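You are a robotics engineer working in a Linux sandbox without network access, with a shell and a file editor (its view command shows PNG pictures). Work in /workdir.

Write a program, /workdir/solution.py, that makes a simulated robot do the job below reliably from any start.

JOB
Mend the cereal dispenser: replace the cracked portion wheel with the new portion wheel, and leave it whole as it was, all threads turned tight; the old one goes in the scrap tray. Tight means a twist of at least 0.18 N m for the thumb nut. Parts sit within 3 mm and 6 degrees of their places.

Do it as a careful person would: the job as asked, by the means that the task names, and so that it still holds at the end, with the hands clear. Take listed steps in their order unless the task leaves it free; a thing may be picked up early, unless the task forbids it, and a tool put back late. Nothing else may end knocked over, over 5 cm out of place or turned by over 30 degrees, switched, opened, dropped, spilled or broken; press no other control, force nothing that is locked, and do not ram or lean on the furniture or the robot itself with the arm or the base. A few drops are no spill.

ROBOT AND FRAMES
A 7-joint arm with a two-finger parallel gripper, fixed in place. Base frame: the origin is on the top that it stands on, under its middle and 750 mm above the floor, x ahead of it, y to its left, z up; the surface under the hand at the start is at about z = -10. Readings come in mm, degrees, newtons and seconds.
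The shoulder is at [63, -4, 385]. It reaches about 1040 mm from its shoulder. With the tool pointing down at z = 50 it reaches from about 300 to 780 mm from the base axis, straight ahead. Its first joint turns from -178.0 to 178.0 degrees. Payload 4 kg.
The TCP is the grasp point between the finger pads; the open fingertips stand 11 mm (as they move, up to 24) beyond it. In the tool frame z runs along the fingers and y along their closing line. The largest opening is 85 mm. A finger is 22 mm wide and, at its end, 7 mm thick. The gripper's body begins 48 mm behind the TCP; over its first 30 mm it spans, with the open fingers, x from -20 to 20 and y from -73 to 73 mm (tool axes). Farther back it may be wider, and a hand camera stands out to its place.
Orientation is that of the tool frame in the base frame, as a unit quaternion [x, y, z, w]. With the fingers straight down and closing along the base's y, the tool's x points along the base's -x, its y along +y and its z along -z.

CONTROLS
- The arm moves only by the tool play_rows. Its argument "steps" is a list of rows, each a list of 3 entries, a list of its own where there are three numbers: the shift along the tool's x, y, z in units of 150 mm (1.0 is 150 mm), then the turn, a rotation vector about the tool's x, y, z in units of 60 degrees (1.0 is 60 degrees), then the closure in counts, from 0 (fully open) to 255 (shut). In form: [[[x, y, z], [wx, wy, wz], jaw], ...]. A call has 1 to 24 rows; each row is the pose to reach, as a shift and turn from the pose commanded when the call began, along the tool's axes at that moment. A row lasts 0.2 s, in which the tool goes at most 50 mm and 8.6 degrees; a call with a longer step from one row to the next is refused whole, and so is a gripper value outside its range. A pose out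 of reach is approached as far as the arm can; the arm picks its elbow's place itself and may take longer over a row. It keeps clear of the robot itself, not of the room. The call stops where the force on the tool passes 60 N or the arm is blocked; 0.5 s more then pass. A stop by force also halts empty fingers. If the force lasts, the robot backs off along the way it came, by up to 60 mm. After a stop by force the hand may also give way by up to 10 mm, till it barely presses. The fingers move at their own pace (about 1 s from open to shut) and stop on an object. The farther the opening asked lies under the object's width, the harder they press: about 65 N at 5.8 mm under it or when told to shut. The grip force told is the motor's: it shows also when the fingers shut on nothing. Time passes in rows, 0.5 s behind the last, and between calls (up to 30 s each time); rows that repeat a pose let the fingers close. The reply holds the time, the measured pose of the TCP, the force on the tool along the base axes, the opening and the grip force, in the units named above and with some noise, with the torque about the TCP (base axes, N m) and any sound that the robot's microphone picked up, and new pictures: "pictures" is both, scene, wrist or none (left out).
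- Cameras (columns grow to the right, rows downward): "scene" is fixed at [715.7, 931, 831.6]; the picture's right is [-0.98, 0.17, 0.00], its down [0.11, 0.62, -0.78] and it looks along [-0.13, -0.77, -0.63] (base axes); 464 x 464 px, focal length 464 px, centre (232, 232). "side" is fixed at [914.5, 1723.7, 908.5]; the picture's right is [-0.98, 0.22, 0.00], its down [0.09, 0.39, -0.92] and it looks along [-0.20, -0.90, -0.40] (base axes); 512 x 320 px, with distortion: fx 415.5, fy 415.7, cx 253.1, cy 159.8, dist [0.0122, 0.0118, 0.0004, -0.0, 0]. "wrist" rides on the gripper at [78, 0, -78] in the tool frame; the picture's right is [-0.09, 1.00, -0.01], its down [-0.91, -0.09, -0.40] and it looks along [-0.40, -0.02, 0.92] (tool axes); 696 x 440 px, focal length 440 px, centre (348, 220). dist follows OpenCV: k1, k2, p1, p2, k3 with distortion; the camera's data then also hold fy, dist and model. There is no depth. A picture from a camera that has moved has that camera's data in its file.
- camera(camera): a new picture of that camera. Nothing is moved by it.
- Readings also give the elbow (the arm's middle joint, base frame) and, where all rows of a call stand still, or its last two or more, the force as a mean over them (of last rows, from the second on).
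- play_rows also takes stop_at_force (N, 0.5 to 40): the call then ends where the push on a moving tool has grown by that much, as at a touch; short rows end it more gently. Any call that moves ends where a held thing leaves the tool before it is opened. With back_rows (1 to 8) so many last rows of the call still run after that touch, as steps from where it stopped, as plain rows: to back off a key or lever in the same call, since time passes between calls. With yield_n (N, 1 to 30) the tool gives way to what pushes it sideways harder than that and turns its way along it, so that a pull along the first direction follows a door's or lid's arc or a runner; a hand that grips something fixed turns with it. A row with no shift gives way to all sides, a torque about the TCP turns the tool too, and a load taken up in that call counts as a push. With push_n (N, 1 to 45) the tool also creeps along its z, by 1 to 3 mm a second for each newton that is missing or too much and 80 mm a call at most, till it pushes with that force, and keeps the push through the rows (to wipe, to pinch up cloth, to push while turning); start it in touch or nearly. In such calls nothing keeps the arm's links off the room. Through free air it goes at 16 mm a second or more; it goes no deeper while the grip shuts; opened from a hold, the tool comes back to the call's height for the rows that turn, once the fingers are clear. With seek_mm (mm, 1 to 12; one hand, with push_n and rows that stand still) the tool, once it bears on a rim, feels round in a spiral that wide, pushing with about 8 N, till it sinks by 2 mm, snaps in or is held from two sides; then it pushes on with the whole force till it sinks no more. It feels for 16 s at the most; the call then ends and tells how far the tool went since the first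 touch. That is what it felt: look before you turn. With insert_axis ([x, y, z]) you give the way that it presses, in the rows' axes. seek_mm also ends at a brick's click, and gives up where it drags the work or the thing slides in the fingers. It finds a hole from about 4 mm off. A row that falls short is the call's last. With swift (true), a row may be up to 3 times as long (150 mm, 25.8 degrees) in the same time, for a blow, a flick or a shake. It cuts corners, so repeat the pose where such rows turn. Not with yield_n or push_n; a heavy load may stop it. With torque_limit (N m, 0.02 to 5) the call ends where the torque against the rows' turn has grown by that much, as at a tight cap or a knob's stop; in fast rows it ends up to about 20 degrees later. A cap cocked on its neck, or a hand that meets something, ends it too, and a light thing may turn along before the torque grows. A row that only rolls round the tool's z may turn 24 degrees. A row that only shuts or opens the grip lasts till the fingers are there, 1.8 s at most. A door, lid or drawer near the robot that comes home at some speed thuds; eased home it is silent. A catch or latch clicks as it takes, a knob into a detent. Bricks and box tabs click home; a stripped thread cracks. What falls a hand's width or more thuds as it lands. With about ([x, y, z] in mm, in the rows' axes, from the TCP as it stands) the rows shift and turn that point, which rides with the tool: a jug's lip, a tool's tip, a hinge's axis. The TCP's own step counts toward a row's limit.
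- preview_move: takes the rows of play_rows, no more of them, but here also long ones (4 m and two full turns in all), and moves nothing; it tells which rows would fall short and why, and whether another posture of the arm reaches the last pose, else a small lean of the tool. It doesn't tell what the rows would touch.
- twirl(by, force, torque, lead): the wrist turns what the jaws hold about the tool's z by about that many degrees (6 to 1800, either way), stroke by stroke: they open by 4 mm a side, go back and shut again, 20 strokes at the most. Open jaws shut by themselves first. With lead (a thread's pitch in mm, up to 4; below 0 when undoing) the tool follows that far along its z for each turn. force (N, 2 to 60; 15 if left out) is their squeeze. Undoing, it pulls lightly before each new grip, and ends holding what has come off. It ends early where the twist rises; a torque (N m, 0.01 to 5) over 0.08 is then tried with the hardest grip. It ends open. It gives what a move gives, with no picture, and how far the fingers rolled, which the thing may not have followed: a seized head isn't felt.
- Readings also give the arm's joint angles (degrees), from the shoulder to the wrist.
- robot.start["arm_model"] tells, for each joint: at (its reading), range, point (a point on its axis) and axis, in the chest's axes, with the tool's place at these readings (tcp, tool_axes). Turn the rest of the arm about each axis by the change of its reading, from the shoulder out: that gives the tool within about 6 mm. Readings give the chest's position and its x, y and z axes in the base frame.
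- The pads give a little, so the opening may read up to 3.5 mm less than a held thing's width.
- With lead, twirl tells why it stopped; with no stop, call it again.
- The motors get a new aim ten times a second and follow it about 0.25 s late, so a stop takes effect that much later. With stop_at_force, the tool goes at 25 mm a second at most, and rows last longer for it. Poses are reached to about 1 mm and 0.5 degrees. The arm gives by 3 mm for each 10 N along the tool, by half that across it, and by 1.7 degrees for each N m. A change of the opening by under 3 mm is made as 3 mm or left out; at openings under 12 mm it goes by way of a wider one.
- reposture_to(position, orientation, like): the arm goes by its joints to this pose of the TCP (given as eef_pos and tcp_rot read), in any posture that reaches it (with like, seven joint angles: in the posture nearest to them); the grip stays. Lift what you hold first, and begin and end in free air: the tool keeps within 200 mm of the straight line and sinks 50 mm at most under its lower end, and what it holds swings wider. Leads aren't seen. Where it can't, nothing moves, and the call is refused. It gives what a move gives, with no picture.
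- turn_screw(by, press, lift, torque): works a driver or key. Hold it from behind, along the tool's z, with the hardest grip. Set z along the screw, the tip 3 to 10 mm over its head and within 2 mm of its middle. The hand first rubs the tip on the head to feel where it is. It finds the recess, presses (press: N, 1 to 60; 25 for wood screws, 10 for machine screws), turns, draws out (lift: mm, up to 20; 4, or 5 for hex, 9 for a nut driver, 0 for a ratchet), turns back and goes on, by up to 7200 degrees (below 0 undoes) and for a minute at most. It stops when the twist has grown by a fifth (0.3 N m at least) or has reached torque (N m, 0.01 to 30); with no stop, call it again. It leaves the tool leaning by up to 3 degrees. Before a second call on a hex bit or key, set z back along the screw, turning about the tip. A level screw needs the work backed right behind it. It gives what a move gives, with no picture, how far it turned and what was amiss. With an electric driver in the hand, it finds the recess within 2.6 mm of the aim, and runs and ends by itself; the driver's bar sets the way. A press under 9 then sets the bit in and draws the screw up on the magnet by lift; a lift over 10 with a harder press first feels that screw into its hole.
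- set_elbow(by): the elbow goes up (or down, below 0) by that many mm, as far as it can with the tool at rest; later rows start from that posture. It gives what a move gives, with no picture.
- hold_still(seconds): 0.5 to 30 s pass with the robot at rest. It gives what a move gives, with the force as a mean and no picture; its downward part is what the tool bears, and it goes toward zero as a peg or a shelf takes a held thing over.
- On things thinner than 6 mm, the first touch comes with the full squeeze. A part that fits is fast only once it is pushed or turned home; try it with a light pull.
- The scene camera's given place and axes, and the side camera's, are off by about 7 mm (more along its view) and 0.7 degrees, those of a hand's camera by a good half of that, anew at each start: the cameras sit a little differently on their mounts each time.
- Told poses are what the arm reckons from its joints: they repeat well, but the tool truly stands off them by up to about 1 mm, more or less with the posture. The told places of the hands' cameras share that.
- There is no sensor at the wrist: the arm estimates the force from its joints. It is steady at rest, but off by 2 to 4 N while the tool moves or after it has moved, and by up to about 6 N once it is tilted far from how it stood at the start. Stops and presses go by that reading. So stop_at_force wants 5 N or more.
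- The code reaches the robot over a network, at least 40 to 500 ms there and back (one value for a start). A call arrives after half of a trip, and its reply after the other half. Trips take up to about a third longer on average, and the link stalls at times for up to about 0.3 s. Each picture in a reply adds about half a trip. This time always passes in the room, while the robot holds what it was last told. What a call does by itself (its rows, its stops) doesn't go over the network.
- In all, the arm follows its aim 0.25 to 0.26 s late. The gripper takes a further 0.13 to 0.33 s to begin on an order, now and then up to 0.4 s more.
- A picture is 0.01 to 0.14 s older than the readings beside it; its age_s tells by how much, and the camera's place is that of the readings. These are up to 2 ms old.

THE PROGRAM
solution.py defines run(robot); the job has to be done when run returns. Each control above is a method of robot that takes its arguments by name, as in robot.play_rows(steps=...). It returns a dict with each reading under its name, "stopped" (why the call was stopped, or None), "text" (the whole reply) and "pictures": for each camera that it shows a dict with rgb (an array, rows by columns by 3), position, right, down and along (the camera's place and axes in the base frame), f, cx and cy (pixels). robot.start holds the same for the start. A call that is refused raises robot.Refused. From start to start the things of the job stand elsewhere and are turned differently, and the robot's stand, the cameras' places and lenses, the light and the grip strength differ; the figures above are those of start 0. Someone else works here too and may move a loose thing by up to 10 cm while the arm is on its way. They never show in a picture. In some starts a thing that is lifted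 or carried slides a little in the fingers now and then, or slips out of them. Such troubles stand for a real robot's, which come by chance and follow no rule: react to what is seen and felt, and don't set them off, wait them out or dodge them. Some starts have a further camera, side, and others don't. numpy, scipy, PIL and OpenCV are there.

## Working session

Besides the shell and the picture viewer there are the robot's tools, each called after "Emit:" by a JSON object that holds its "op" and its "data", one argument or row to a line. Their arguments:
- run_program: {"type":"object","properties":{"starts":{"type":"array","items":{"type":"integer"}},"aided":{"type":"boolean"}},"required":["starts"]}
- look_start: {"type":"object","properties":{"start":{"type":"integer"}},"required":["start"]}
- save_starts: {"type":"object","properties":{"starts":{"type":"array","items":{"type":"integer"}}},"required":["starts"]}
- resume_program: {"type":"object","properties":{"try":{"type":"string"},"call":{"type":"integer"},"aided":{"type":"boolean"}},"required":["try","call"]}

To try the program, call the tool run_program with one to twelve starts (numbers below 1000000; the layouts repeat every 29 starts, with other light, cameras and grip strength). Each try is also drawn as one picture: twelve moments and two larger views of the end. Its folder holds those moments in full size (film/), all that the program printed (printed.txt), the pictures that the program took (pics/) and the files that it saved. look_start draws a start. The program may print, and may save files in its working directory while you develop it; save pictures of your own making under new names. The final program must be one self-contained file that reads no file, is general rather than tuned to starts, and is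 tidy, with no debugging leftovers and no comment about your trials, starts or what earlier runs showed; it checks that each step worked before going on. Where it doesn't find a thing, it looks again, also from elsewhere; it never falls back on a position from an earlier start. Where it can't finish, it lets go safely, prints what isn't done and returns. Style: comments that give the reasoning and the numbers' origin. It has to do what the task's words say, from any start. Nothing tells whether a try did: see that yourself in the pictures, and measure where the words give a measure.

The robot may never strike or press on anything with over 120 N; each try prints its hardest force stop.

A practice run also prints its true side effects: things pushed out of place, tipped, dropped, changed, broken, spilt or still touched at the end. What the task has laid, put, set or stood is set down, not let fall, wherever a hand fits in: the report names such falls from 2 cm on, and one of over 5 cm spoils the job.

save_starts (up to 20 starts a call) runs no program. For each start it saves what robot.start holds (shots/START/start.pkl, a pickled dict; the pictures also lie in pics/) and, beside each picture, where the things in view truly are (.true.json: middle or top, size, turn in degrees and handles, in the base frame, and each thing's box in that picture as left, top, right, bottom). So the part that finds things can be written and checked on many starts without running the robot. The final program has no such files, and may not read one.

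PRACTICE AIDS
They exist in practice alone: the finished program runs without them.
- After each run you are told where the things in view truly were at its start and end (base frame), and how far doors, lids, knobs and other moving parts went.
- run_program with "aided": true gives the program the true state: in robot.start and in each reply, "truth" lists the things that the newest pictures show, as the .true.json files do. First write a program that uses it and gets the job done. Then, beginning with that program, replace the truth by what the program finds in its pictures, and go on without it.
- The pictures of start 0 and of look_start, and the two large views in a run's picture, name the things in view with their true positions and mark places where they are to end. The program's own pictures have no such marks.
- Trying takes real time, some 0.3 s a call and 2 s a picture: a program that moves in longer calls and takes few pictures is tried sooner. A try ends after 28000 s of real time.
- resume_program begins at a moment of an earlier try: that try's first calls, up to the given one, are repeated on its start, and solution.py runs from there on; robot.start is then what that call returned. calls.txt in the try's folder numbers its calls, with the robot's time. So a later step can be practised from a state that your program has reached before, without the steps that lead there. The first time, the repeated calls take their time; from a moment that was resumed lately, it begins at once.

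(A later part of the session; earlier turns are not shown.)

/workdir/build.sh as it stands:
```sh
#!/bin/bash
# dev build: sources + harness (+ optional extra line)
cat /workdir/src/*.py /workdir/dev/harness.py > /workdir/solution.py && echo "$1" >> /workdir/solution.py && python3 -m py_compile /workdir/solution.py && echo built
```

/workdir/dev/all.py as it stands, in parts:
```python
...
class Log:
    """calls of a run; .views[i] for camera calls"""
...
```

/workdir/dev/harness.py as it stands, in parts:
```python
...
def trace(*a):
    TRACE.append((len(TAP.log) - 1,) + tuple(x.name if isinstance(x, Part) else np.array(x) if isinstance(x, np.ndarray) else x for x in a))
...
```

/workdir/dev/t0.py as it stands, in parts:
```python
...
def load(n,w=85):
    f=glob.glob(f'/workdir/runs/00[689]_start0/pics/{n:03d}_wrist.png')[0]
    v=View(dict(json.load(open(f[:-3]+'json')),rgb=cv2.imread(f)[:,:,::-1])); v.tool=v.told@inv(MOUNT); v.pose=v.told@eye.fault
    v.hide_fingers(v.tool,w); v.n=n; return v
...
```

```bash
cd /workdir && cat src/40_arm.py src/50_table.py src/70_job.py
```

```text
# ---------------------------------------------------------------- the arm

# From robot.start["arm_model"]: the first joint's axis, the shoulder's height, the wrist's centre
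# behind the TCP, and how near and far it can be from the shoulder (243 and 735, less a reserve).
BASE, SHOULDER_Z, WRIST, NEAREST, FARTHEST = np.array([60.0, 0.0]), 385.0, 309.5, 256.0, 724.0
WIDEST = 85.0


class Trouble(Exception):
    """A step has not worked out."""


def finger_tip(width):
    """How far the tips stand beyond the TCP: they swing on 57 mm links, from 11 mm open to 24 shut."""
    return np.sqrt(57 ** 2 - (width / 2 - 5.5) ** 2) - 32.7


def wrist_of(tool):
    """The wrist's centre, counted from the shoulder."""
    return tool[:3, 3] - WRIST * tool[:3, 2] - (*BASE, SHOULDER_Z)


def in_reach(tool):
    return NEAREST <= norm(wrist_of(tool)) <= FARTHEST


def drawn_in(tool):
    """The pose, shifted on its level as far as it takes to come within reach."""
    wrist = wrist_of(tool)
    out = norm(wrist[:2])
    allowed = np.clip(out, NEAREST + 1, np.sqrt((FARTHEST - 1) ** 2 - wrist[2] ** 2))
    return shifted(tool, *(wrist[:2] * (allowed / out - 1)))


def ducked(tool):
    """The pose, lowered if it is too far out to be reached at its height."""
    wrist = wrist_of(tool)
    return shifted(tool, z=min(np.sqrt(max(FARTHEST ** 2 - wrist[:2] @ wrist[:2], 0)) - wrist[2], 0))


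def bearing(place):
    return heading(place[:2] - BASE)


def twist_of(tool):
    """The tool's heading against the arm's, which is about the last joint's angle."""
    return wrapped(yaw_of(tool) - bearing(tool[:2, 3]))


def sweep(start, end, start_twist, step=45.0):
    """Poses from start to end, one for each row.

    They go round the base, as the arm can't pass close by it, and never take the
    last joint through its end.
    """
    def terms(tool, twist):
        lean = turn_of(tool @ inv(pointing_down((0, 0), 0, yaw_of(tool))))
        return np.array([norm(tool[:2, 3] - BASE), bearing(tool[:2, 3]), tool[2, 3], twist, *lean])
    first, last = terms(start, start_twist), terms(end, twist_of(end))
    change = last - first
    length = norm([change[0], np.radians(change[1]) * max(first[0], last[0]), change[2]])
    count = int(max(length / step, norm([change[1] + change[3], *change[4:]]) / 7.8)) + 1
    poses = []
    for radius, angle, z, twist, *lean in np.linspace(first, last, count + 1)[1:]:
        rotation = turn(lean) @ pointing_down((0, 0), 0, angle + twist)[:3, :3]
        poses.append(ducked(frame((*(BASE + radius * toward(angle)), z), rotation)))
    return poses


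class Arm:
    """Moves by poses in the base frame.

    The arm misses its aim by a millimetre or so, and that drifts only over seconds. So all
    rows are counted from the measured pose, which takes most of it out of short moves.
    """

    def __init__(self, robot):
        self.robot, self.opening = robot, WIDEST
        self.note(robot.start)

    def note(self, reply):
        self.reply, self.width = reply, reply["width"]
        self.pose = frame(reply["eef_pos"], Rotation.from_quat(reply["tcp_rot"]).as_matrix())
        joint = reply["joint angles"][6]
        self.twist = joint + wrapped(twist_of(self.pose) - joint)

    def order(self, control, **arguments):
        try:
            self.note(control(**arguments))
        except self.robot.Refused as refusal:
            raise Trouble(f"a move was refused ({refusal})") from refusal

    def send(self, changes, **options):
        """One call of rows, each a shift and a turn in the tool's axes. True if it ran to its end."""
        jaw = int(np.clip(round(255 * (1 - self.opening / WIDEST)), 0, 255))
        steps = [[list(row[:3] / 150), list(row[3:] / 60), jaw] for row in np.array(changes, float)]
        self.order(self.robot.play_rows, steps=steps, **options)
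        return not self.reply["stopped"] and "out of reach" not in self.reply["text"]

    def follow(self, poses, **options):
        """Plays a row for each pose, or several where the step is too long for one."""
        rows = []
        for start, end in zip([self.pose] + poses, poses):
            step = change_of(start, end)
            count = int(max(norm(step[:3]) / 48, norm(step[3:]) / 8.2)) + 1
            rows += [nudged(start, step * (i + 1) / count) for i in range(count)]
        return all(self.send([change_of(self.pose, row) for row in rows[first:first + 21]], **options)
                   for first in range(0, len(rows), 21))  # 21 rows turn by less than half a turn

    def go(self, *stations, step=44.0):
        """Moves through free air."""
        poses, twist = [self.pose], self.twist
        for station in stations:
            poses += sweep(poses[-1], station, twist, step)
            twist = twist_of(station)
        if not self.follow(poses[1:] + poses[-1:]):
            raise Trouble("the arm did not arrive: " + (self.reply["stopped"] or "out of reach"))

    def feel(self, tool, force=7.0):
        """Moves straight up or down to a pose. False if it meets something before.

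        The force is the least that stands clear of the 2 to 4 N by which the arm's estimate wanders.
        """
        way = self.pose[2, 3] - tool[2, 3]
        heights = np.linspace(way, 0, int(abs(way) / 4.5) + 2)[1:]
        return self.follow([shifted(tool, z=z) for z in heights], stop_at_force=force)

    def roll(self, degrees, lead, rate, **options):
        """Turns about the tool's z by rate degrees a row and advances by lead mm a turn."""
        shares = np.linspace(0, 1, int(np.ceil(abs(degrees) / rate)) + 1)[1:, None]
        return self.send(shares * (0, 0, lead * degrees / 360, 0, 0, degrees), **options)

    def grip(self, opening):
        self.opening = opening
        self.send([np.zeros(6)])

    def release(self, opening):
        """Eases the squeeze off before opening, as a light part jumps when it is let go at once."""
        for stage in (self.width - 0.5, self.width + 3, opening):
            self.grip(stage)

    def cramped(self):
        """Whether the upper arm leans back or the wrist has turned over, as it can close to the base."""
        _, shoulder, _, _, forearm, wrist, _ = self.reply["joint angles"]
        return shoulder < 0 or wrist < 0 or abs(forearm) > 85

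    def unfold(self):
        """Goes high up into the plain posture, in which the hand can turn far either way."""
        self.follow(sweep(self.pose, shifted(self.pose, z=max(400 - self.pose[2, 3], 0)), self.twist))
        angle, twist = bearing(self.pose[:, 3]), float(np.clip(self.twist, -110, 110))
        out = np.clip(norm(self.pose[:2, 3] - BASE), 380, 560)
        tool = pointing_down(BASE + out * toward(angle), 430, angle + twist)
        if self.cramped():
            self.order(self.robot.reposture_to, position=list(tool[:3, 3]), like=[angle, 20, 0, 80, 0, 80, twist],
                       orientation=list(Rotation.from_matrix(tool[:3, :3]).as_quat()))
        else:
            self.go(tool)


# ---------------------------------------------------------------- the table

class Table:
    """A map of the table: where its top has been seen bare, and how high the rest can be at most."""

    CELL = 5.0
    TALLEST = 265.0  # the leaflet's height, which is assumed wherever nothing better is known

    def __init__(self, z, axis, views):
        self.z, self.axis, self.tray = z, axis, None
        self.cells = grid(BASE, 950, self.CELL)
        self.heights = np.full(self.cells.shape[:2], self.TALLEST)
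        beside = np.abs(self.distance(axis) - 180) < 50
        colours = np.vstack([view.level(view.rgb, self.cells, z)[beside & self.in_sight(view)] for view in views])
        self.hue = np.median(self.hue_of(colours), axis=0)
        for view in views:
            self.add(view)

    @staticmethod
    def hue_of(rgb):
        return np.diff(np.log(rgb + 8), axis=-1)

    def ground(self, place):
        """The level on which a thing at that place stands; the tray's floor is 5 mm thick."""
        return self.z + 5 * (self.tray is not None and norm(place - self.tray) < 70)

    def distance(self, place):
        return norm(self.cells - place[:2], axis=-1)

    def at(self, layer, places):
        cell = np.rint((places[..., :2] - self.cells[0, 0]) / self.CELL)
        column, row = np.moveaxis(np.clip(cell, 0, len(layer) - 1).astype(int), -1, 0)
        return layer[row, column]

    def in_sight(self, view):
        """The cells that the view shows, unless the dispenser could be in the way."""
        cover = np.zeros(view.open.shape, np.uint8)
        body = np.vstack([raised(self.axis + arc(radius), self.z + z) for radius, z in ((105, 0), (105, 92), (68, 240))])
        if (carried(inv(view.pose), body)[:, 2] > 0).all():
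            paint(cover, [cv2.convexHull(np.float32(view.pixels(body)))[:, 0]])
        return (view.level(view.open * (1 - cover), self.cells, self.z) > 0.99) & (self.distance(view.pose[:, 3]) < 650)

    def bare_in(self, view):
        """The cells that look like the bare top: smooth, of its hue, and not overexposed.

        The leaflet's blank panels can look the same, so only the largest such patch counts.
        """
        rgb = cv2.GaussianBlur(view.rgb, (0, 0), 1.6)
        rough = cv2.morphologyEx(np.log(rgb + 8), cv2.MORPH_GRADIENT, np.ones((7, 7))).mean(-1)
        plain = (rough < 0.07) & (norm(self.hue_of(rgb) - self.hue, axis=-1) < 0.08) & (rgb.mean(-1) < 245)
        plain = (view.level(np.float32(plain), self.cells, self.z) > 0.99) & self.in_sight(view)
        plain = cv2.morphologyEx(np.uint8(plain), cv2.MORPH_OPEN, np.ones((3, 3)))
        _, patches = cv2.connectedComponents(plain, connectivity=4)
        sizes = np.bincount(patches.ravel(), plain.ravel())
        return (sizes >= max(sizes.max(), (200 / self.CELL) ** 2))[patches]

    def add(self, view):
        """Lowers the heights under every line of sight that ends on the bare top."""
        bare, eye = self.bare_in(view), view.pose[:3, 3]
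        for height in np.arange(0, min(self.TALLEST, eye[2] - self.z - 30), 20):
            ends = eye[:2] + (self.cells - eye[:2]) / (1 - height / (eye[2] - self.z))
            self.heights[self.at(bare, ends) & (self.heights > height)] = height

    def room(self, height):
        """How far each cell is from anything over that height, and from the table's edge."""
        low = self.heights <= height
        # Other tables stand close by; only the top that the dispenser stands on counts.
        _, patches = cv2.connectedComponents(np.uint8(low | (self.distance(self.axis) < 150)), connectivity=4)
        low &= patches == self.at(patches, self.axis)
        return self.CELL * cv2.distanceTransform(np.uint8(low), cv2.DIST_L2, 5)

    def could_bear(self, pose, radius):
        """Whether a part could lie there: over the top, and by the dispenser, in the tray or in the open."""
        place = pose[:2, 3]
        in_the_open = (self.heights[self.distance(place) < radius] < 200).any()
        return pose[2, 3] > self.z - 5 and (norm(place - self.axis) < 150 or self.ground(place) > self.z or in_the_open)

    def tray_in(self, view):
        """The middle of the scrap tray, a red square of 135 to 155 mm with a rim 30 mm high, or None."""
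        cells = grid(view.pose[:2, 3], 600, 2.5)
        ruddy = np.float32(view.channel(red) / (10 - view.channel(dark)) > 0.4)
        for loop in outlines(ruddy):  # the gaps that a wheel in it leaves are filled
            paint(ruddy, [cv2.convexHull(loop)[:, 0]])
        covered = np.minimum(*(view.level(ruddy, cells, self.z + z) for z in (0, 28))) > 0.5
        unseen = np.minimum(*(view.level(view.open, cells, self.z + z) for z in (0, 28))) < 0.99
        unseen = cv2.dilate(np.uint8(unseen), np.ones((5, 5)))
        for loop in outlines(covered):
            middle, sides, _ = cv2.minAreaRect(loop)
            whole = unseen[loop[:, 0, 1], loop[:, 0, 0]].mean() < 0.2
            square = cv2.contourArea(loop) > 0.87 * np.prod(sides)
            if whole and square and all(120 < 2.5 * side < 175 for side in sides):
                return cells[0, 0] + 2.5 * np.array(middle)
        return None


# ---------------------------------------------------------------- the thumb nut

class Thread:
    """Runs the thumb nut off and on with strokes of the wrist."""

    PITCH = 1.25  # M8, as measured from the nut's rise
    LENGTH = 8.0  # how far the nut runs on it
    # Five and a half of its eight lobes: pads that slip all the way end on crests, which shows in the opening.
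    STROKE = 247.5
    STROKES = 16  # it takes about nine
    CREST = 0.6  # the opening is 1.6 mm wider over two crests than between them, and is good to 0.3
    # The nut needs 0.18 N m. The torque estimate is good to about 0.25 N m, hence the margin.
    TIGHT = 0.55

    def __init__(self, hand, nut):
        self.hand, self.arm, self.nut = hand, hand.arm, nut

    def tool(self, z, twist):
        axis = self.hand.table.axis
        return pointing_down(axis, z, bearing(axis) + twist)

    def regrip(self, z, twist, squeeze):
        """Opens, swings the hand to about that twist by whole lobes, and squeezes by so many mm.

        Gives the torque that is read with the fingers free.
        """
        arm, width = self.arm, self.hand.eye.scale * self.nut.width
        swing = self.nut.period * round((arm.twist - twist) / self.nut.period)
        end = self.tool(z, arm.twist - swing)
        arm.grip(width + 10)
        if swing:
            arm.roll(swing, 0, 23)
        arm.go(end)
        slack = arm.reply["torque"][2]
        arm.grip(width - squeeze)
        self.hand.check_grip()
        return slack

    def holds(self):
        """Whether the nut is on its thread: then it does not follow a pull of about 10 N."""
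        arm, start = self.arm, self.arm.pose[2, 3]
        for pull in range(3):
            arm.go(shifted(arm.pose, z=3 if pull else 6), step=3)
            self.hand.check_grip()
            trace("pull", arm.pose[2, 3] - start, arm.reply["force"])
            if arm.pose[2, 3] > start + 2.5 or arm.reply["force"][2] < -6:
                break
        return arm.pose[2, 3] <= start + 2.5

    def undo(self):
        """Grips the nut where it sits on the spindle, unscrews it and lifts it off."""
        hand, arm, nut = self.hand, self.arm, self.nut
        z, home = ((pose @ next(hand.grasps(nut))[0])[2, 3] for pose in (nut.pose, nut.home))
        flats = yaw_of(nut.pose) + nut.period / 2 - bearing(hand.table.axis)
        first = wrapped(flats + self.STROKE / 2, nut.period) - self.STROKE / 2
        arm.opening = hand.eye.scale * nut.width + hand.GAP
        hand.travel(self.tool(z + 50, first))
        if not hand.straddle(nut, self.tool(z, first)):
            raise Trouble("the fingers do not get round the thumb nut")
        hand.close_on(nut)
        for _ in range(self.STROKES):
            arm.roll(-self.STROKE, self.PITCH, 23)
            if not self.holds():
                arm.grip(0)
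                hand.lift(10)
                return
            z = min(z + self.PITCH * self.STROKE / 360, home + self.LENGTH)
            self.regrip(z, first, 3)
        raise Trouble("the thumb nut does not come off")

    def do_up(self):
        """Starts the held nut on its thread, runs it down and tightens it."""
        hand, arm, nut = self.hand, self.arm, self.nut
        goal = upright(hand.table.axis, nut.home[2, 3], yaw_of(self.tool(0, self.STROKE / 2) @ hand.hold))
        for _ in hand.offer(goal, 12):
            z = arm.pose[2, 3]
            arm.go(shifted(arm.pose, z=-1))
            arm.roll(self.STROKE, self.PITCH, 23)
            if self.holds():
                break
        lowest, flats, turned = z - self.LENGTH, arm.width, self.STROKE
        for _ in range(self.STROKES):
            z = max(z - self.PITCH * turned / 360, lowest)
            self.regrip(z, self.STROKE / 2, 3)
            before = arm.twist
            free = arm.roll(self.STROKE, self.PITCH, 23, torque_limit=0.5) and arm.width < flats + self.CREST
            turned = before - arm.twist
            trace("stroke", free, turned, arm.reply["torque"], arm.reply["force"], arm.width)
            if not free and self.tighten(max(z - self.PITCH * turned / 360, lowest)):
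                hand.let_go(nut.home)
                hand.check_seat(nut)
                return
        raise Trouble("the thumb nut does not get tight")

    def tighten(self, z):
        """Turns on in small steps with the hardest grip. True once the nut resists enough.

        A weak grip gives before TIGHT is reached, and the lobes force the pads apart. That
        takes 0.3 N m or more as well: 35 N or more on lobes that stand 9 mm apart.
        """
        arm = self.arm
        slack, narrowest, twist = self.regrip(z, 40, WIDEST), arm.width, 0.0
        for _ in range(60):  # two lobes
            arm.roll(1.5 if twist < self.TIGHT / 2 else 0.75, self.PITCH, 0.75)  # 1.5 degrees add up to 0.7 N m
            twist, narrowest = arm.reply["torque"][2] - slack, min(narrowest, arm.width)
            trace("tighten", twist, arm.twist, arm.width)
            if twist > self.TIGHT or (twist > self.TIGHT / 2 and arm.width > narrowest + self.CREST):
                return True
        return False


# ---------------------------------------------------------------- the job

class Repair:
    def __init__(self, robot):
        self.robot = robot
        *parts, self.cup = make_parts()
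        self.lid, self.hopper, self.nut, self.stirrer, self.baffle, self.old, self.new = parts
        self.hand = Hand(robot, parts)
        self.arm, self.eye = self.hand.arm, self.hand.eye
        self.thread = Thread(self.hand, self.nut)
        self.sightings = []

    def walk_round(self, part, place, z, far):
        """Views of a seated part from three sides and from above. Notes where it is found in them."""
        side, views = 1 if self.arm.twist > 0 else -1, []
        for twist, lean, distance in ((90, 20, far), (0, 0, far - 30), (-90, 20, far), (-30, -20, far)):
            views.append(self.hand.look_at(place, z + part.shape.level, distance, side * twist, side * lean))
            if part.home is None:
                pose = self.eye.find(views[-1], part, place, z, 60, Eye.ROUGH)
            else:
                pose, self.eye.last = self.eye.fit(views[-1], part, part.home, Eye.STANDING / 2)
            trace("walk", part, pose, self.eye.last)
            if pose is not None:
                self.sightings.append((part, views[-1], pose))
        return views

    def find_dispenser(self):
        """Finds the lid, first where the room's cameras suggest. Gives the views taken of it."""
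        afar = [View(picture) for name, picture in self.robot.start["pictures"].items() if name != "wrist"]
        all_round = [BASE + out * toward(angle) for out in (430, 620) for angle in range(-100, 101, 25)]
        z = self.eye.level(self.lid.seat)
        for guess in dispenser_guesses(afar) + all_round:
            view = self.hand.look_at(guess, z, 310, 110 if self.arm.twist > 0 else -110)
            pose = self.eye.find(view, self.lid, guess, z, 160, Eye.ROUGH)
            trace("guess", guess, pose, self.eye.last)
            if pose is None:
                continue
            self.sightings = [(self.lid, view, pose)]
            views = [view] + self.walk_round(self.lid, pose[:2, 3], z, 220)
            poses = len(self.sightings) >= 4 and self.eye.calibrate(self.sightings)
            if poses:
                return poses[self.lid][:2, 3], views
        raise Trouble("the dispenser is nowhere to be seen")

    def centre_on(self, axis):
        """Takes a newly measured axis and new heights for the seats and for the parts on them."""
        self.hand.table.axis, self.hand.table.z = axis, self.eye.table
        for part in self.hand.parts:
            seated = part is not self.new and (part.pose is None or self.hand.seated(part))
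            known = part.pose if seated else part.home
            part.home = upright(axis, self.eye.level(part.seat), 0 if known is None else yaw_of(known))
            if seated:
                part.pose = part.home
        trace("centre", axis, self.eye.scale, self.eye.table, self.eye.fault)

    def survey(self):
        """Measures the dispenser, maps the table, and sees that the new wheel and the tray are there."""
        hand = self.hand
        self.arm.unfold()
        axis, views = self.find_dispenser()
        side = 1 if self.arm.twist > 0 else -1
        views.append(hand.look_at(axis, self.eye.level(self.lid.seat), 310, 110 * side))
        for way in (side, -side):
            angle = bearing(axis) - 20 * way
            self.arm.go(drawn_in(pointing_down(BASE + 470 * toward(angle), 450, angle + 70 * way)))
            views.append(hand.look())
        for view in views:
            view.pose = view.told @ self.eye.fault
        hand.table = Table(self.eye.table, axis, views)
        self.centre_on(axis)
        if not any(hand.spot(self.new, view, axis, 450) for view in views[::-1]):
            hand.locate(self.new, axis)
        self.find_tray(axis, views[::-1])
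        for _ in chain([None], hand.search(axis)):  # more of the table is looked at until there is room
            hand.berths.clear()
            if all(hand.reserve(part) for part in (self.hopper, self.baffle, self.lid, self.stirrer, self.nut)):
                break
        else:
            raise Trouble("there is no room on the table for the parts")
        trace("survey", self.new.pose, hand.table.tray, hand.table.heights)

    def find_tray(self, near, views=()):
        """Notes where the tray is now. Gives the view that shows it."""
        for view in chain(views, (view for view, _ in self.hand.search(near))):
            middle = self.hand.table.tray_in(view)
            if middle is not None:
                self.hand.table.tray = middle
                return view
        raise Trouble("the scrap tray is nowhere to be seen")

    def measure(self, part, *others):
        """Measures the axis anew on a part that has come to light, and how the others are turned."""
        self.sightings = [sighting for sighting in self.sightings if sighting[0] is not part]
        views = self.walk_round(part, self.hand.table.axis, self.eye.level(part.seat), 230)
        poses = sum(seen is part for seen, _, _ in self.sightings) >= 2 and self.eye.calibrate(self.sightings)
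        if not poses:
            raise Trouble(f"the {part.name} can't be made out")
        part.pose = poses[part]
        self.centre_on(poses.get(self.cup, poses[self.lid])[:2, 3])
        for view in views:
            self.hand.table.add(view)
        for other in others:
            poses = (self.eye.find(view, other, self.hand.table.axis, other.home[2, 3], 10, least=0.4) for view in views)
            yaws = np.array([yaw_of(pose) for pose in poses if pose is not None])
            trace("yaws", other, yaws)
            if len(yaws):
                yaw = heading(toward(yaws * 360 / other.period).sum(0)) * other.period / 360
                other.pose = other.home = upright(self.hand.table.axis, other.home[2, 3], yaw)

    def fetch(self, part):
        if part.pose is None:
            self.hand.locate(part, self.arm.pose[:2, 3])
        if part is self.nut and self.hand.seated(part):
            self.thread.undo()
        else:
            self.hand.take(part)

    def take_off(self, part):
        self.fetch(part)
        self.hand.park()

    def put_on(self, part):
        self.fetch(part)
        if part is self.nut:
            self.thread.do_up()
        else:
            self.hand.seat()

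    def note_inside(self):
        """Sees how the parts under the hopper are turned, so that they can go back as they were."""
        self.baffle.home = None
        self.measure(self.baffle, self.nut, self.stirrer)
        self.cup.home = upright(self.hand.table.axis, self.eye.level(self.cup.seat), yaw_of(self.baffle.home))

    def note_cup(self):
        """Measures the cup, whose two posts take the baffle plate's tab, and the old wheel in it."""
        self.measure(self.cup, self.old)
        self.baffle.home[:3, :3] = self.cup.pose[:3, :3]
        self.new.home = self.old.home

    def scrapped(self):
        """Looks whether the old wheel is in the tray; either may have been moved."""
        hand, table = self.hand, self.hand.table
        closer = (hand.look_at(table.tray, table.z, 300, twist) for twist in (0, 90))
        views = chain([self.find_tray(table.tray)], closer)
        seen = any(hand.spot(self.old, view, table.tray, 35, Eye.SURE) for view in views)
        return seen and norm(self.old.pose[:2, 3] - table.tray) < 35 and tilt_of(self.old.pose) < 6

    def scrap(self):
        self.find_tray(self.hand.table.tray)
        self.fetch(self.old)
        self.hand.set_down(self.hand.table.tray)
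        if not self.scrapped():
            raise Trouble("the cracked wheel is not in the tray")

    def check_scrap(self):
        if not self.scrapped():
            self.scrap()

    def steps(self):
        """The job's steps in their order, each with its name."""
        outer, inner = [self.lid, self.hopper], [self.nut, self.stirrer, self.baffle]
        return [("find the dispenser, the new wheel and the tray", self.survey),
                *[(f"take off the {part.name}", partial(self.take_off, part)) for part in outer],
                ("note how the inner parts sit", self.note_inside),
                *[(f"take off the {part.name}", partial(self.take_off, part)) for part in inner],
                ("note how the old wheel sits", self.note_cup),
                ("scrap the cracked wheel", self.scrap),
                *[(f"put on the {part.name}", partial(self.put_on, part)) for part in [*outer, *inner, self.new][::-1]],
                ("see that the cracked wheel is still in the tray", self.check_scrap)]

    def persist(self, step):
        """Does a step, and begins it again after a mishap."""
        for _ in range(4):
            try:
                return step()
            except Trouble as trouble:
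                print(f"{str(trouble)[:60]}; trying again")
                trace("trouble", str(trouble))
                with suppress(Trouble):
                    self.hand.recover()
        return step()


def run(robot):
    repair = Repair(robot)
    steps = repair.steps()
    try:
        while steps:
            repair.persist(steps[0][1])
            del steps[0]
        print("The dispenser is mended.")
    except Trouble as trouble:
        print(f"Giving up, as {trouble}. Not done: " + "; ".join(name for name, _ in steps[:1]))
        with suppress(Trouble):
            repair.hand.recover()
```

```bash
cd /workdir && cat src/60_hand.py
```

```text
# ---------------------------------------------------------------- handling parts

def underside():
    """Points on the hand's underside in the tool's axes, with 12 mm to spare all round."""
    blocks = (((-23, 23), (-48, 48), 24),  # fingertips, opened for the widest part
              ((-32, 32), (-70, 70), -10),  # their links
              ((-57, 57), (-85, 85), -48),  # the body
              ((57, 117), (-60, 60), -58))  # the camera
    return np.array([(x, y, z) for xs, ys, z in blocks for x in np.linspace(*xs, 6) for y in np.linspace(*ys, 9)])


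class Hand:
    """Looks for parts, takes them, carries them, and sets them on the table or on their seats."""

    UNDERSIDE = underside()
    SPINDLE, POSTS, CORNERS = 173.0, 126.0, 112.0  # the bare dispenser's heights, and its base's half diagonal
    GAP = 22.0  # how much wider than a part the fingers open
    TWIST = 135.0  # the last joint ends at 178 degrees; the elbow's swing can take up the rest

    def __init__(self, robot, parts):
        self.robot, self.parts = robot, parts
        self.arm, self.eye = Arm(robot), Eye()
        self.mount = inv(self.arm.pose) @ View(robot.start["pictures"]["wrist"]).told
        self.table = None
        self.berths = {}  # the middle, radius and top that parts will have on the table
        self.held = self.hold = None  # the part in the fingers, and its pose in the tool's axes

    # ---- looking

    def look(self):
        view = View(self.robot.camera(camera="wrist")["pictures"]["wrist"])
        view.pose = view.told @ self.eye.fault
        view.hide_fingers(self.arm.pose, self.arm.width)
        return view

    def look_at(self, place, z, distance, twist=None, lean=0.0):
        """A view with that point in its middle, or as near to that as reach and room allow."""
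        angle = bearing(place)
        twist = np.clip(self.arm.twist, -110, 110) if twist is None else twist
        rotation = turn((*(lean * toward(angle)), 0)) @ pointing_down((0, 0), 0, angle + twist)[:3, :3]
        sight = rotation @ (self.mount[:3, 3] + distance * self.mount[:3, 2])
        tool = drawn_in(frame(raised(place, z) - sight, rotation))
        while self.table and self.overlap(carried(tool, self.UNDERSIDE), None).max() > 0:
            tool = drawn_in(shifted(tool, z=20))
        self.arm.opening = WIDEST
        self.travel(tool)
        return self.look()

    def search(self, near):
        """Views of the table: of a place from two sides, then of all of it within reach, the nearest first."""
        side = 1 if self.arm.twist > 0 else -1
        places = [BASE + out * toward(angle) for out, step in ((330, 35), (600, 21)) for angle in range(-105, 106, step)]
        places.sort(key=lambda place: norm(place - near))
        for place, twist in [(near, 90 * side)] + [(place, -90 * side) for place in (near, *places)]:
            if place is near or self.table.room(0)[self.table.distance(place) < 150].any():
                view = self.look_at(place, self.eye.table, 440, twist)
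                self.table.add(view)
                yield view, place

    def seated(self, part):
        return part is not self.held and part.pose is not None and part.pose[2, 3] > self.eye.table + 60

    def spot(self, part, view, middle, reach, least=Eye.PLAIN, askew=False):
        """Notes the part's pose if the view shows it: standing at a free place or on its seat, or else lying askew."""
        def apart(pose):
            """Rules out the leaflet's drawings, and another thing's rim or knob."""
            gaps = [norm(pose[:2, 3] - other) - (10 if askew else 0.7 * radius)
                    for other, radius, _ in self.standing(part)]
            return min(gaps) > 10 and self.table.could_bear(pose, part.shape.radius)

        def at_home(pose):
            return norm((pose - part.home)[:3, 3]) < part.shape.radius
        eye, axis, ground = self.eye, self.table.axis, self.table.ground(middle)
        pose = eye.find(view, part, middle, ground + 18 * askew, reach, Eye.ASKEW if askew else Eye.STANDING, least, apart)
        if pose is None and norm(middle - axis) < reach + part.shape.radius:
            slack = Eye.ASKEW if askew else Eye.LOOSE
            pose = eye.find(view, part, axis, part.home[2, 3], part.shape.radius, slack, least, at_home)
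        if pose is not None:
            self.note(part, pose)
        return pose is not None

    @staticmethod
    def note(part, pose):
        """Of the turns at which the part looks the same, this keeps the one that it had."""
        if part.pose is not None:
            change = wrapped(yaw_of(pose) - yaw_of(part.pose))
            real = wrapped(change, part.period) if part.period else 0
            pose = pose @ upright((0, 0), 0, real - change)
        part.pose = pose

    def confirm(self, part, view):
        """Whether a further view shows the part as it is thought to lie. If so, its pose is refined."""
        pose, support = self.eye.fit(view, part, part.pose, 2 * Eye.LOOSE)
        trace("confirm", part, part.pose, pose, support)
        agrees = support > Eye.PLAIN and norm((pose - part.pose)[:3, 3]) < 15
        if agrees:
            part.pose = pose
        return agrees

    def locate(self, part, near):
        """Searches till the part shows, and shows again at that place from closer by and from another side.

        A part is far more likely to stand than to lie askew, so two views are tried for that first.
        """
        views = self.search(near)
        while pair := list(islice(views, 2)):
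            for askew, (view, middle) in product((False, True), pair):
                if self.spot(part, view, middle, 260, askew=askew):
                    place = part.pose[:2, 3]
                    closer = self.look_at(place, part.pose[2, 3], 300, 0)
                    if self.spot(part, closer, place, 20) or self.confirm(part, closer):
                        return
                    part.pose = None
        raise Trouble(f"the {part.name} is nowhere to be seen")

    # ---- keeping clear

    def standing(self, apart_from):
        """The middle, radius and top of the dispenser's fixed pieces and of the parts."""
        scale = self.eye.scale
        things = [(self.table.axis, scale * self.CORNERS, self.eye.level(self.POSTS)),
                  (self.table.axis, 20, self.eye.level(self.SPINDLE))]
        return things + [(part.pose[:2, 3], scale * part.shape.radius, part.pose[2, 3] + scale * part.shape.height)
                         for part in self.parts if part.pose is not None and part is not apart_from]

    def overlap(self, points, apart_from):
        """How deep each of the points lies in whatever may stand at its place."""
        tops = self.eye.table + self.table.at(self.table.heights, points)
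        tops[norm(points[:, :2] - self.table.axis, axis=1) < self.CORNERS + 25] = self.eye.table
        for middle, radius, top in self.standing(apart_from):
            tops[(norm(points[:, :2] - middle, axis=1) < radius) & (tops < top)] = top
        return tops - points[:, 2]

    def awkwardness(self, tool, part):
        """A cost for working on a part with the tool there: reach counts most, then room for the hand."""
        reached = in_reach(tool) and in_reach(shifted(tool, z=70))
        twist = abs(twist_of(tool))
        crowding = np.maximum(self.overlap(carried(tool, self.UNDERSIDE), part), 0).mean()
        return 1e4 * (not reached) + 1e3 * (twist > self.TWIST) + 20 * crowding + 0.05 * twist

    def travel(self, tool):
        """Goes to a pose: straight up, across over all that stands on the way, and straight down.

        Below the height that is known to be clear, the hand feels its way.
        """
        if self.table is None:
            self.arm.go(tool)
            return
        if self.arm.cramped() and tool[2, 3] + norm((tool - self.arm.pose)[:2, 3]) > 200:
            self.arm.unfold()
        start, points = self.arm.pose, self.UNDERSIDE
        if self.held:  # the part may slide down as far as the fingertips
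            radius = self.eye.scale * self.held.shape.radius + 12
            foot = np.vstack([arc(share * radius) for share in (0.1, 0.4, 0.7, 1)])
            points = np.vstack([points, carried(self.hold, raised(foot, -self.held.depth))])
        way = [start] + sweep(start, tool, self.arm.twist, 15)
        clear = [pose[2, 3] + self.overlap(carried(pose, points), self.held).max() for pose in way]

        def above(pose, z):
            return shifted(pose, z=max(z - pose[2, 3], 0))
        first, last, low = above(start, max(clear) + 12), above(tool, max(clear) + 12), above(tool, clear[-1] + 3)
        self.arm.go(first, first, last, last, low)  # a repeated pose keeps the arm from cutting the corner
        if low[2, 3] > tool[2, 3] and not (self.arm.feel(tool) or self.arm.feel(tool)):
            trace("met", tool, self.arm.pose)

    def reserve(self, part):
        """Picks a place on the bare table for the part, close to the dispenser and with room for the hand.

        It is best well inside the arm's reach, so that the part stays there if someone moves it.
        """
        table, scale = self.table, self.eye.scale
        self.berths.pop(part, None)
        room, headroom = table.room(0), table.room(80)
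        for middle, extent, top in self.standing(part) + list(self.berths.values()):
            room = np.minimum(room, table.distance(middle) - extent)
            if top > self.eye.table + 80:
                headroom = np.minimum(headroom, table.distance(middle) - extent)
        radius, out = max(scale * part.shape.radius, 35), np.abs(table.distance(BASE) - 490)
        cost = table.distance(table.axis)
        for want, weight, most in ((radius + 28 - room, 12, 18), (115 - headroom, 5, 45), (out - 120, 4, 90)):
            cost += np.where(want > most, np.inf, weight * np.maximum(want, 0))
        if np.isinf(cost.min()):
            return False
        self.berths[part] = (table.cells.reshape(-1, 2)[cost.argmin()], radius, self.eye.level(part.shape.height))
        return True

    # ---- taking

    def grasps(self, part):
        """The poses, in the part's axes, from which the tool can grip it, each with a cost of its own.

        Leaning about the closing line brings parts at the edge of the workspace within reach.
        """
        scale = self.eye.scale
        for yaw in np.arange(22.5, 360, 45) if part.period == 45 else np.arange(0, 360, 15):
            # A keyed part's tab, along its y, has to be in the camera's sight.
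            blind = part.period == 360 and abs(wrapped(yaw - 90)) > 65
            for aside in {-scale * part.wall, scale * part.wall}:
                for lean in (0, -10, 10, -20, 20):
                    tips = scale * part.shape.height - part.depth + 11 * np.sin(np.radians(abs(lean)))
                    grasp = nudged(pointing_down((0, 0), tips, yaw), (0, aside, 0, 0, lean, 0))
                    yield grasp @ frame((0, 0, -finger_tip(scale * part.width))), 30 * blind + 10 * abs(lean)

    def best_grasp(self, part):
        places = [part.pose] if part.home is None else [part.pose, part.home]
        return min(self.grasps(part), key=lambda choice: choice[1] + sum(
            self.awkwardness(place @ choice[0], part) for place in places))[0]

    def straddle(self, part, tool):
        """Lowers the open fingers round the part. False if they land on something."""
        self.arm.go(shifted(tool, z=part.depth + 8), step=20)
        return self.arm.feel(tool) or self.arm.feel(tool) or self.arm.pose[2, 3] < tool[2, 3] + 3

    def strayed(self, part):
        """Looks how far the part is from where it was thought to be: mm, or half the degrees. None if unseen."""
        expected = part.pose
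        if self.seated(part):
            return 0.0
        view, place = self.look(), expected[:2, 3]
        askew = tilt_of(expected) > 5 or expected[2, 3] > self.table.ground(place) + 4
        if not (askew and self.confirm(part, view)) and not self.spot(part, view, place, 110, Eye.SURE):
            return None
        change = change_of(expected, part.pose)
        return max(norm(change[:3]), norm(change[3:]) / 2)

    def approach(self, part):
        """Brings the open fingers round the part, following it if it is moved meanwhile."""
        for _ in range(6):
            grasp = self.best_grasp(part)
            self.arm.opening = self.eye.scale * part.width + self.GAP
            hover = shifted(part.pose @ grasp, z=part.depth + 40)
            self.travel(hover)
            if self.arm.pose[2, 3] > hover[2, 3] + 10:
                break
            strayed = self.strayed(part)
            trace("hover", part, strayed, self.eye.last)
            if strayed is None:
                self.locate(part, part.pose[:2, 3])
            elif strayed < 8:
                down = self.straddle(part, part.pose @ grasp)
                # In the hand's shadow the part may not show; the opening will tell whether it is there.
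                if (self.strayed(part) or 0) < 5 and down:
                    return
                self.arm.go(hover, step=20)
        part.pose = None
        raise Trouble(f"the fingers do not get round the {part.name}")

    def close_on(self, part):
        self.arm.grip(0)
        self.held, self.hold = part, inv(self.arm.pose) @ part.pose
        self.hold[1, 3] = np.sign(self.hold[1, 3]) * self.eye.scale * part.wall  # the pads centre what they grip
        self.check_grip()

    def gripping(self):
        """The opening reads up to 3.5 mm under a part's width, and under 2 mm with nothing in it."""
        return (self.held is not None and self.arm.reply["grasp_force"] > 4 and self.arm.width > 2
                and abs(self.arm.width - self.eye.scale * self.held.width) < 4)

    def check_grip(self):
        if not self.gripping():
            raise Trouble(f"the {self.held.name} is not between the fingers")

    def take(self, part):
        self.approach(part)
        seated = self.seated(part)
        self.close_on(part)
        trace("gripped", part, self.arm.pose @ self.hold)
        self.lift(part.entry + 6 if seated else 8)

    def lift(self, by):
        tool = shifted(self.arm.pose, z=by)
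        for _ in range(2):
            self.arm.feel(tool, 25)
            self.check_grip()
            if self.arm.pose[2, 3] > tool[2, 3] - 4:
                return
        raise Trouble(f"the {self.held.name} does not come free")

    def measure_hold(self):
        """Sees how the part sits in the fingers now, as it may have slid."""
        view, tool = self.look(), self.arm.pose
        pads = tool @ frame((0, 0, finger_tip(self.arm.width) - self.held.depth / 2))
        guesses = [nudged(pads, (0, 0, slide, 0, swivel, 0)) @ inv(pads) @ tool @ self.hold
                   for slide in range(0, self.held.depth, 6) for swivel in (0, -12, 12)]
        fits = [self.eye.fit(view, self.held, guess, Eye.HELD, pads) for guess in guesses]
        best = max(support for _, support in fits)
        pose, support = next(fit for fit in fits if fit[1] > best - 0.08)  # the least change that fits as well
        trace("hold", self.held, tool @ self.hold, pose, support)
        if support > Eye.SURE:
            self.hold = inv(tool) @ pose

    # ---- setting down

    def foot(self):
        return (self.arm.pose @ self.hold)[2, 3]

    def lower(self, goal):
        """Lowers the part till it bears on something, 4 mm past the goal at most. Gives its height over the goal."""
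        tool, z = goal @ inv(self.hold), goal[2, 3]
        for _ in range(4):
            before = self.foot()
            free = self.arm.feel(shifted(tool, z=z - 4 - (tool @ self.hold)[2, 3]))
            tool = self.arm.pose
            self.check_grip()
            # A stop in mid-air may be the estimate's noise; a real one comes again at the same height.
            if free or self.foot() < z + 2.5 or before - self.foot() < 1.5:
                break
        return self.foot() - z

    def let_go(self, pose):
        part, self.held = self.held, None
        part.pose = pose
        self.arm.release(self.eye.scale * part.width + self.GAP)
        self.arm.go(shifted(self.arm.pose, z=part.depth + 40), step=20)

    def set_down(self, place):
        """Stands the part at a place on the table or in the tray."""
        part, z = self.held, self.table.ground(place)
        tool = min((upright(place, z, yaw) @ inv(self.hold) for yaw in range(0, 360, 10)),
                   key=lambda tool: self.awkwardness(tool, part))
        self.travel(shifted(tool, z=60))  # over a wheel's height, in case one has been moved here
        self.check_grip()
        if self.lower(tool @ self.hold) > 5:
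            self.measure_hold()
        if self.foot() > z + 10:
            self.table.heights[self.table.distance(place) < part.shape.radius] = 60
            raise Trouble(f"something is in the way of the {part.name}")
        pose = self.arm.pose @ self.hold
        trace("down", part, pose, z)
        self.let_go(upright(pose[:2, 3], z, yaw_of(pose)))

    def park(self):
        if not self.reserve(self.held):
            raise Trouble(f"there is no room on the table for the {self.held.name}")
        self.set_down(self.berths.pop(self.held)[0])

    def offer(self, goal, rest):
        """Lowers the part over the goal till it stops at most rest mm above it; one try for each value taken.

        Where it catches on a rim, it is lifted, measured again and tried a little to one side.
        """
        part = self.held
        entry = self.eye.scale * part.entry
        self.travel(shifted(goal, z=entry + 20) @ inv(self.hold))
        asides = [(0, 0), (0, 0), *(1.1 * toward(np.arange(6) * 60)), *(2.2 * toward(np.arange(6) * 60 + 30))]
        for count, aside in enumerate(asides):
            self.check_grip()
            if count % 4 < 2:
                self.measure_hold()
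            swivel = (0, 0, 2, -2)[count % 4] * (part.period == 360)
            aim = shifted(goal @ upright((0, 0), 0, swivel), *aside)
            self.arm.go(shifted(aim, z=entry + 6) @ inv(self.hold), step=20)
            left = self.lower(aim)
            trace("offer", part, count, left, self.arm.pose @ self.hold)
            if left > rest and count % 4 == 1:
                self.measure_hold()
            if self.foot() < goal[2, 3] + rest:
                yield
            self.lift(goal[2, 3] + entry + 20 - self.foot())
        raise Trouble(f"the {part.name} does not go onto its seat")

    def seat(self):
        """Puts the part on its seat and sees that it sits there after the fingers have left."""
        part = self.held
        next(self.offer(part.home, 3.0))
        self.let_go(part.home)
        for _ in range(4):
            turned = self.check_seat(part)
            if abs(turned) < 3.5:
                return
            # What runs free on the spindle may spin as the pads leave it. It is turned back where it sits.
            self.approach(part)
            self.close_on(part)
            self.arm.roll(turned, 0, 3)
            self.let_go(part.home)
        raise Trouble(f"the {part.name} does not stay turned as it was")

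    def check_seat(self, part):
        """Sees that the part sits within the job's 3 mm and 6 degrees, from here or else from two more sides.

        Gives the degrees by which it is turned about the spindle.
        """
        further = (self.look_at(self.table.axis, part.home[2, 3] + part.shape.level, 230, twist) for twist in (70, -70))
        for view in chain([self.look()], further):
            pose, support = self.eye.fit(view, part, part.home, Eye.LOOSE)
            trace("seated", part, part.home, pose, support)
            aside, above = norm((pose - part.home)[:2, 3]), (pose - part.home)[2, 3]
            if support > Eye.SURE and max(aside, above) < 2.8 and tilt_of(pose) < 5:
                return change_of(part.home, pose)[5]
        part.pose = None
        raise Trouble(f"the {part.name} does not sit right")

    def recover(self):
        """Gets the hand free and empty after a mishap. What it still holds is set on the table if it comes free."""
        part = self.held
        for _ in range(3):
            if not self.gripping():
                break
            over_dispenser = norm((self.arm.pose @ self.hold)[:2, 3] - self.table.axis) < self.CORNERS
            with suppress(Trouble):
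                self.lift(max(self.eye.level(part.seat + part.entry) - self.foot(), 0) * over_dispenser + 10)
                self.park()
        if self.gripping():  # it is never let go in the air
            self.arm.feel(shifted(self.arm.pose, z=self.eye.table - self.foot()))
        if self.held:
            self.held = part.pose = None
            self.arm.release(min(self.arm.width + self.GAP, WIDEST))
        self.arm.feel(ducked(shifted(self.arm.pose, z=50)), 25)
```

```bash
cd /workdir && ls && ls dev && cat dev/slides.py && python3 dev/slides.py 030 | head -60; ls -d runs/* 2>/dev/null | tail -5; ls -d */ | head -30
```

```text
__pycache__
build.sh
dev
pics
runs
shots
solution.py
src
start0
summ.py
summ2.py
v
all.py
bundle.pkl
bundle.py
cal0.npy
dropped.py
e1.py
e2.py
e3.py
e4.py
e5.py
e6.py
e7.py
e8.py
e9.py
ecom.py
ev.py
geo.py
harness.py
hs.py
lib0.py
maps.py
mont.py
pics.py
s1.py
seated.py
shape0.py
slides.py
slips.py
sub.py
t0.py
t_askew.py
t_cal.py
t_err.py
t_far.py
t_leaf.py
t_map.py
t_on.py
t_park.py
t_stir.py
t_tray.py
tl.py
truth.py
tune.py
x1.py
exec(open('/workdir/dev/tl.py').read().split("if __name")[0])
import os,collections
N=collections.Counter()
for d in sorted(glob.glob('/workdir/runs/%s_*'%sys.argv[1])):
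    try: L=Log(os.path.basename(d)); TR=pickle.load(open(d+'/trace.pkl','rb'))
    except Exception: continue
    out=[]
    for t in TR:
        if t[1]=='hold' and t[5]>.55:
            N[t[2]]+=1; c=change_of(t[3],t[4])
            if norm(c[:3])>3.2 or norm(c[3:5])>3.5: out.append('%s@%d hold %s'%(t[2][:6],t[0],c.round()))
        if t[1]=='down' and len(t)>4 and abs(t[3][2,3]-t[4])>2.5: out.append('%s@%d down %.0f'%(t[2][:6],t[0],t[3][2,3]-t[4]))
        if t[1]=='trouble' and ('between' in t[2] or 'left the' in t[2]):
            g=[x for x in TR if x[1]=='gripped' and x[0]<=t[0]][-1]
            out.append('OUT %s@%d +%d calls dz %.0f'%(g[2][:6],t[0],t[0]-g[0],L.state(t[0])[0][2,3]-L.state(g[0])[0][2,3]))
    if out: print(d[-11:],'; '.join(out[:5]))
print(N)
030_start73 OUT cracke@176 +19 calls dz -86; hopper@325 hold [-1.  0. -3.  0.  0. -0.]
030_start75 cracke@166 down 4
030_start76 OUT baffle@207 +17 calls dz 4
030_start77 lid@25 down -3; OUT cracke@169 +2 calls dz 204; OUT cracke@189 +22 calls dz -66; OUT cracke@209 +42 calls dz -66; OUT cracke@229 +62 calls dz -65
030_start80 hopper@38 hold [ -1.   1. -12.   0.   0.  -0.]; hopper@306 hold [ 1.  2. -4.  0. -0.  0.]
Counter({'hopper': 12, 'new wheel': 11, 'baffle plate': 11, 'stirrer': 11, 'thumb nut': 11, 'lid': 11})
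runs/030_start80
runs/030_start81
runs/030_start82
runs/030_start83
runs/030_start84
__pycache__/
dev/
pics/
runs/
shots/
src/
start0/
v/
```

```bash
cd /workdir && cat dev/tl.py | head -60; python3 dev/tl.py 030_start77 160 172 -t
```

```text
"""timeline: tl.py run first last [-t only traces]"""
exec(open('/workdir/dev/all.py').read())
TN={'lid':'hopper lid','hopper':'cereal hopper','thumb nut':'thumb nut','stirrer':'cereal stirrer','baffle plate':'baffle plate','cracked wheel':'cracked portion wheel','new wheel':'portion wheel'}
def true_sz(s):
    T=start_truth(s%29); names=['cracked portion wheel','baffle plate','cereal stirrer','thumb nut','cereal hopper','hopper lid','portion wheel']
    h=[90,142,116,136,142,162,162.3,178.3,120,230,222,256,0,52]
    return np.polyfit(h,np.concatenate([T[n]['foot_top_z'] for n in names]),1),T
def f(x):
    if isinstance(x,np.ndarray) and x.shape==(4,4): return '(%.1f %.1f %.1f y%.1f t%.1f)'%(*x[:3,3],yaw_of(x),tilt_of(x))
    if isinstance(x,np.ndarray) and x.size>20: return '..'
    if isinstance(x,(float,np.floating)): return '%.3g'%x
    return str(x)
def timeline(d,a=0,b=10**6,only=False):
    L=Log(d); TR=pickle.load(open(L.d+'/trace.pkl','rb')); print(d,true_sz(L.start)[0])
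    last={}
    for i,(n,kw,r) in enumerate(L.log):
        T=L.truth(i); ch=[]
        for k,t in T.items():
            v=(t.get('centre',t.get('top')),t['yaw'],t.get('tilt'),t.get('foot_top_z',[0])[0])
            if k in last and last[k]!=v: ch.append('%s %d %d foot %d y%d t%s'%(k[:12],*v[0][:2],v[3],v[1],v[2]))
            last[k]=v
        if not a<=i<=b: continue
        if n=='camera':
            if ch or not only: print(i,'PIC',L.files[i].split('/')[-1][:4],'TRUE' if ch else '',*ch)
        elif not only:
            p,w=L.state(i); print(i,'t%.0f'%r['time'],len(kw.get('steps',[])),*['%s=%s'%(k[:6],v) for k,v in kw.items() if k!='steps'],'%.1f %.1f %.1f tw%.0f'%(*p[:3,3],twist_of(p)),'w',w,'g%.0f'%r['grasp_force'],'F%.0f %.0f %.0f'%tuple(r['force']),'Tz',r['torque'][2],(r['stopped'] or '')[11:40],*ch)
        for t in TR:
            if t[0]==i: print('   ',i,*map(f,t[1:]))
if __name__=='__main__':
    A=[x for x in sys.argv[1:] if x!='-t']; timeline(A[0],*map(int,A[1:]),only='-t' in sys.argv)
030_start77 [ 0.98 -8.89]
    160 walk cup (610.1 244.1 79.0 y-136.8 t0.0) 0.91
    160 calibrate [0.94 0.91 0.65 0.93 0.69 0.73 0.73 0.72 0.78 0.9  0.9  0.73 0.91]
    160 centre [610.12 244.1 ] 0.977 -8.92 (4.5 0.7 9.2 y0.1 t0.2)
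    160 yaws cracked wheel [43.35 43.23 43.24 43.27]
    164 hover cracked wheel 0 0.877
    167 gripped cracked wheel (610.3 243.7 79.0 y-16.7 t0.0)
    169 trouble the arm did not arrive: stopped in row 5: the held thing left the tool; the commanded pose is now the measured one
```

```bash
cd /workdir && python3 dev/tl.py 030_start77 163 172; cat > dev/shrink.py <<'E'
exec(open('/workdir/dev/tl.py').read().split("if __name")[0])
import os,collections
for run in sys.argv[1:]:
  for d in sorted(glob.glob('/workdir/runs/%s_*'%run)):
    try: L=Log(os.path.basename(d)); TR=pickle.load(open(d+'/trace.pkl','rb'))
    except Exception: continue
    for t in TR:
        if t[1]=='gripped':
            i=t[0]; ws=[]
            j=i
            while j<len(L.log):
                n,kw,r=L.log[j]
                if n=='play_rows':
                    if kw['steps'][-1][2]!=255: break
                    ws.append(r['width'])
                j+=1
            ws=np.array(ws)
            if np.ptp(ws)>0.7: print(d[-11:],t[2],i,ws[:14])
E
python3 dev/shrink.py 023 024 025 026 030
```

```text
030_start77 [ 0.98 -8.89]
163 t357 21 611.4 244.3 223.0 tw4 w 45.4 g0 F0 2 2 Tz 0.1 
164 t358 2 610.1 244.3 195.6 tw4 w 45.4 g0 F-1 3 2 Tz 0.0 
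    164 hover cracked wheel 0 0.877
165 t359 3 610.8 244.6 160.9 tw4 w 45.4 g0 F-0 3 2 Tz 0.11 
166 t361 6 stop_a=7.0 608.9 243.2 133.5 tw4 w 45.4 g0 F2 2 2 Tz 0.05 
167 t363 1 609.9 244.0 133.5 tw4 w 23.8 g58 F0 1 1 Tz 0.04 
    167 gripped cracked wheel (610.3 243.7 79.0 y-16.7 t0.0)
168 t367 20 stop_a=25 609.3 243.7 223.0 tw4 w 22.3 g58 F-1 4 1 Tz -0.08 
169 t369 21 612.8 224.2 337.4 tw0 w 0.0 g46 F0 1 1 Tz 0.06 row 5: the held thing left th
    169 trouble the arm did not arrive: stopped in row 5: the held thing left the tool; the commanded pose is now the measured one
170 t370 1 612.8 224.3 337.7 tw0 w 0.0 g46 F0 1 0 Tz 0.06 
171 t371 1 612.7 224.3 337.7 tw0 w 2.2 g0 F0 1 0 Tz 0.06 
172 t372 1 612.8 224.3 337.7 tw0 w 22.0 g0 F0 1 0 Tz 0.06 
023_start39 cracked wheel 155 [24.  22.8 22.8 22.8 22.8]
023_start39 new wheel 172 [24.  24.  24.  24.  24.  22.8]
023_start39 stirrer 206 [24.  24.  24.  24.  23.2]
023_start41 stirrer 116 [24.  24.  23.2 23.2]
023_start41 cracked wheel 150 [24.  23.2 23.2 23.2 23.2 23.2 23.2]
023_start41 new wheel 169 [24.  24.  24.  24.  24.  23.2]
023_start41 stirrer 204 [24.  24.  24.  24.  23.2]
023_start41 lid 313 [25.9 25.9  0.   0.   0.   0. ]
023_start44 baffle plate 191 [36.8 36.8 14.7]
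023_start47 lid 22 [24.2 24.2 24.2  0.   0. ]
025_start55 cracked wheel 158 [23.  22.1 22.1 22.1 22.1 22.1 22.1 22.1]
025_start56 new wheel 214 [23.3 23.3 23.3 23.3 23.3 21.8]
025_start59 stirrer 133 [22.3 22.3 21.2 21.2 21.2 21.2 21.2 21.2 21.2 21.2 21.2 21.2 21.2 21.2]
026_start68 lid 22 [25.7 25.7  0.   0. ]
026_start68 cracked wheel 187 [23.9 22.9 22.9 22.9 22.9 22.9]
026_start68 new wheel 205 [23.9 23.9 23.9 23.9 23.9 22.9]
026_start68 stirrer 239 [23.9 23.9 23.2 23.2 22.9]
030_start77 stirrer 129 [23.8 23.8 23.8 23. ]
030_start77 cracked wheel 167 [23.8 22.3  0.   0. ]
030_start78 new wheel 172 [22.4 22.4 22.4 22.4 22.4 21.6]
030_start78 stirrer 217 [22.4 22.4 22.4 22.4 22.4 21.6]
030_start80 stirrer 209 [24.  24.  22.8 22.8 22.8]
```

```bash
cd /workdir && ./build.sh && tail -3 solution.py && df -h /workdir | tail -1 && du -sh runs
```

```text
built
        log.append((n, kw, r))
    pickle.dump(log, open('log.pkl', 'wb'))

/dev/vda        252G  4.4G   77G   6% /
2.8G	runs
```

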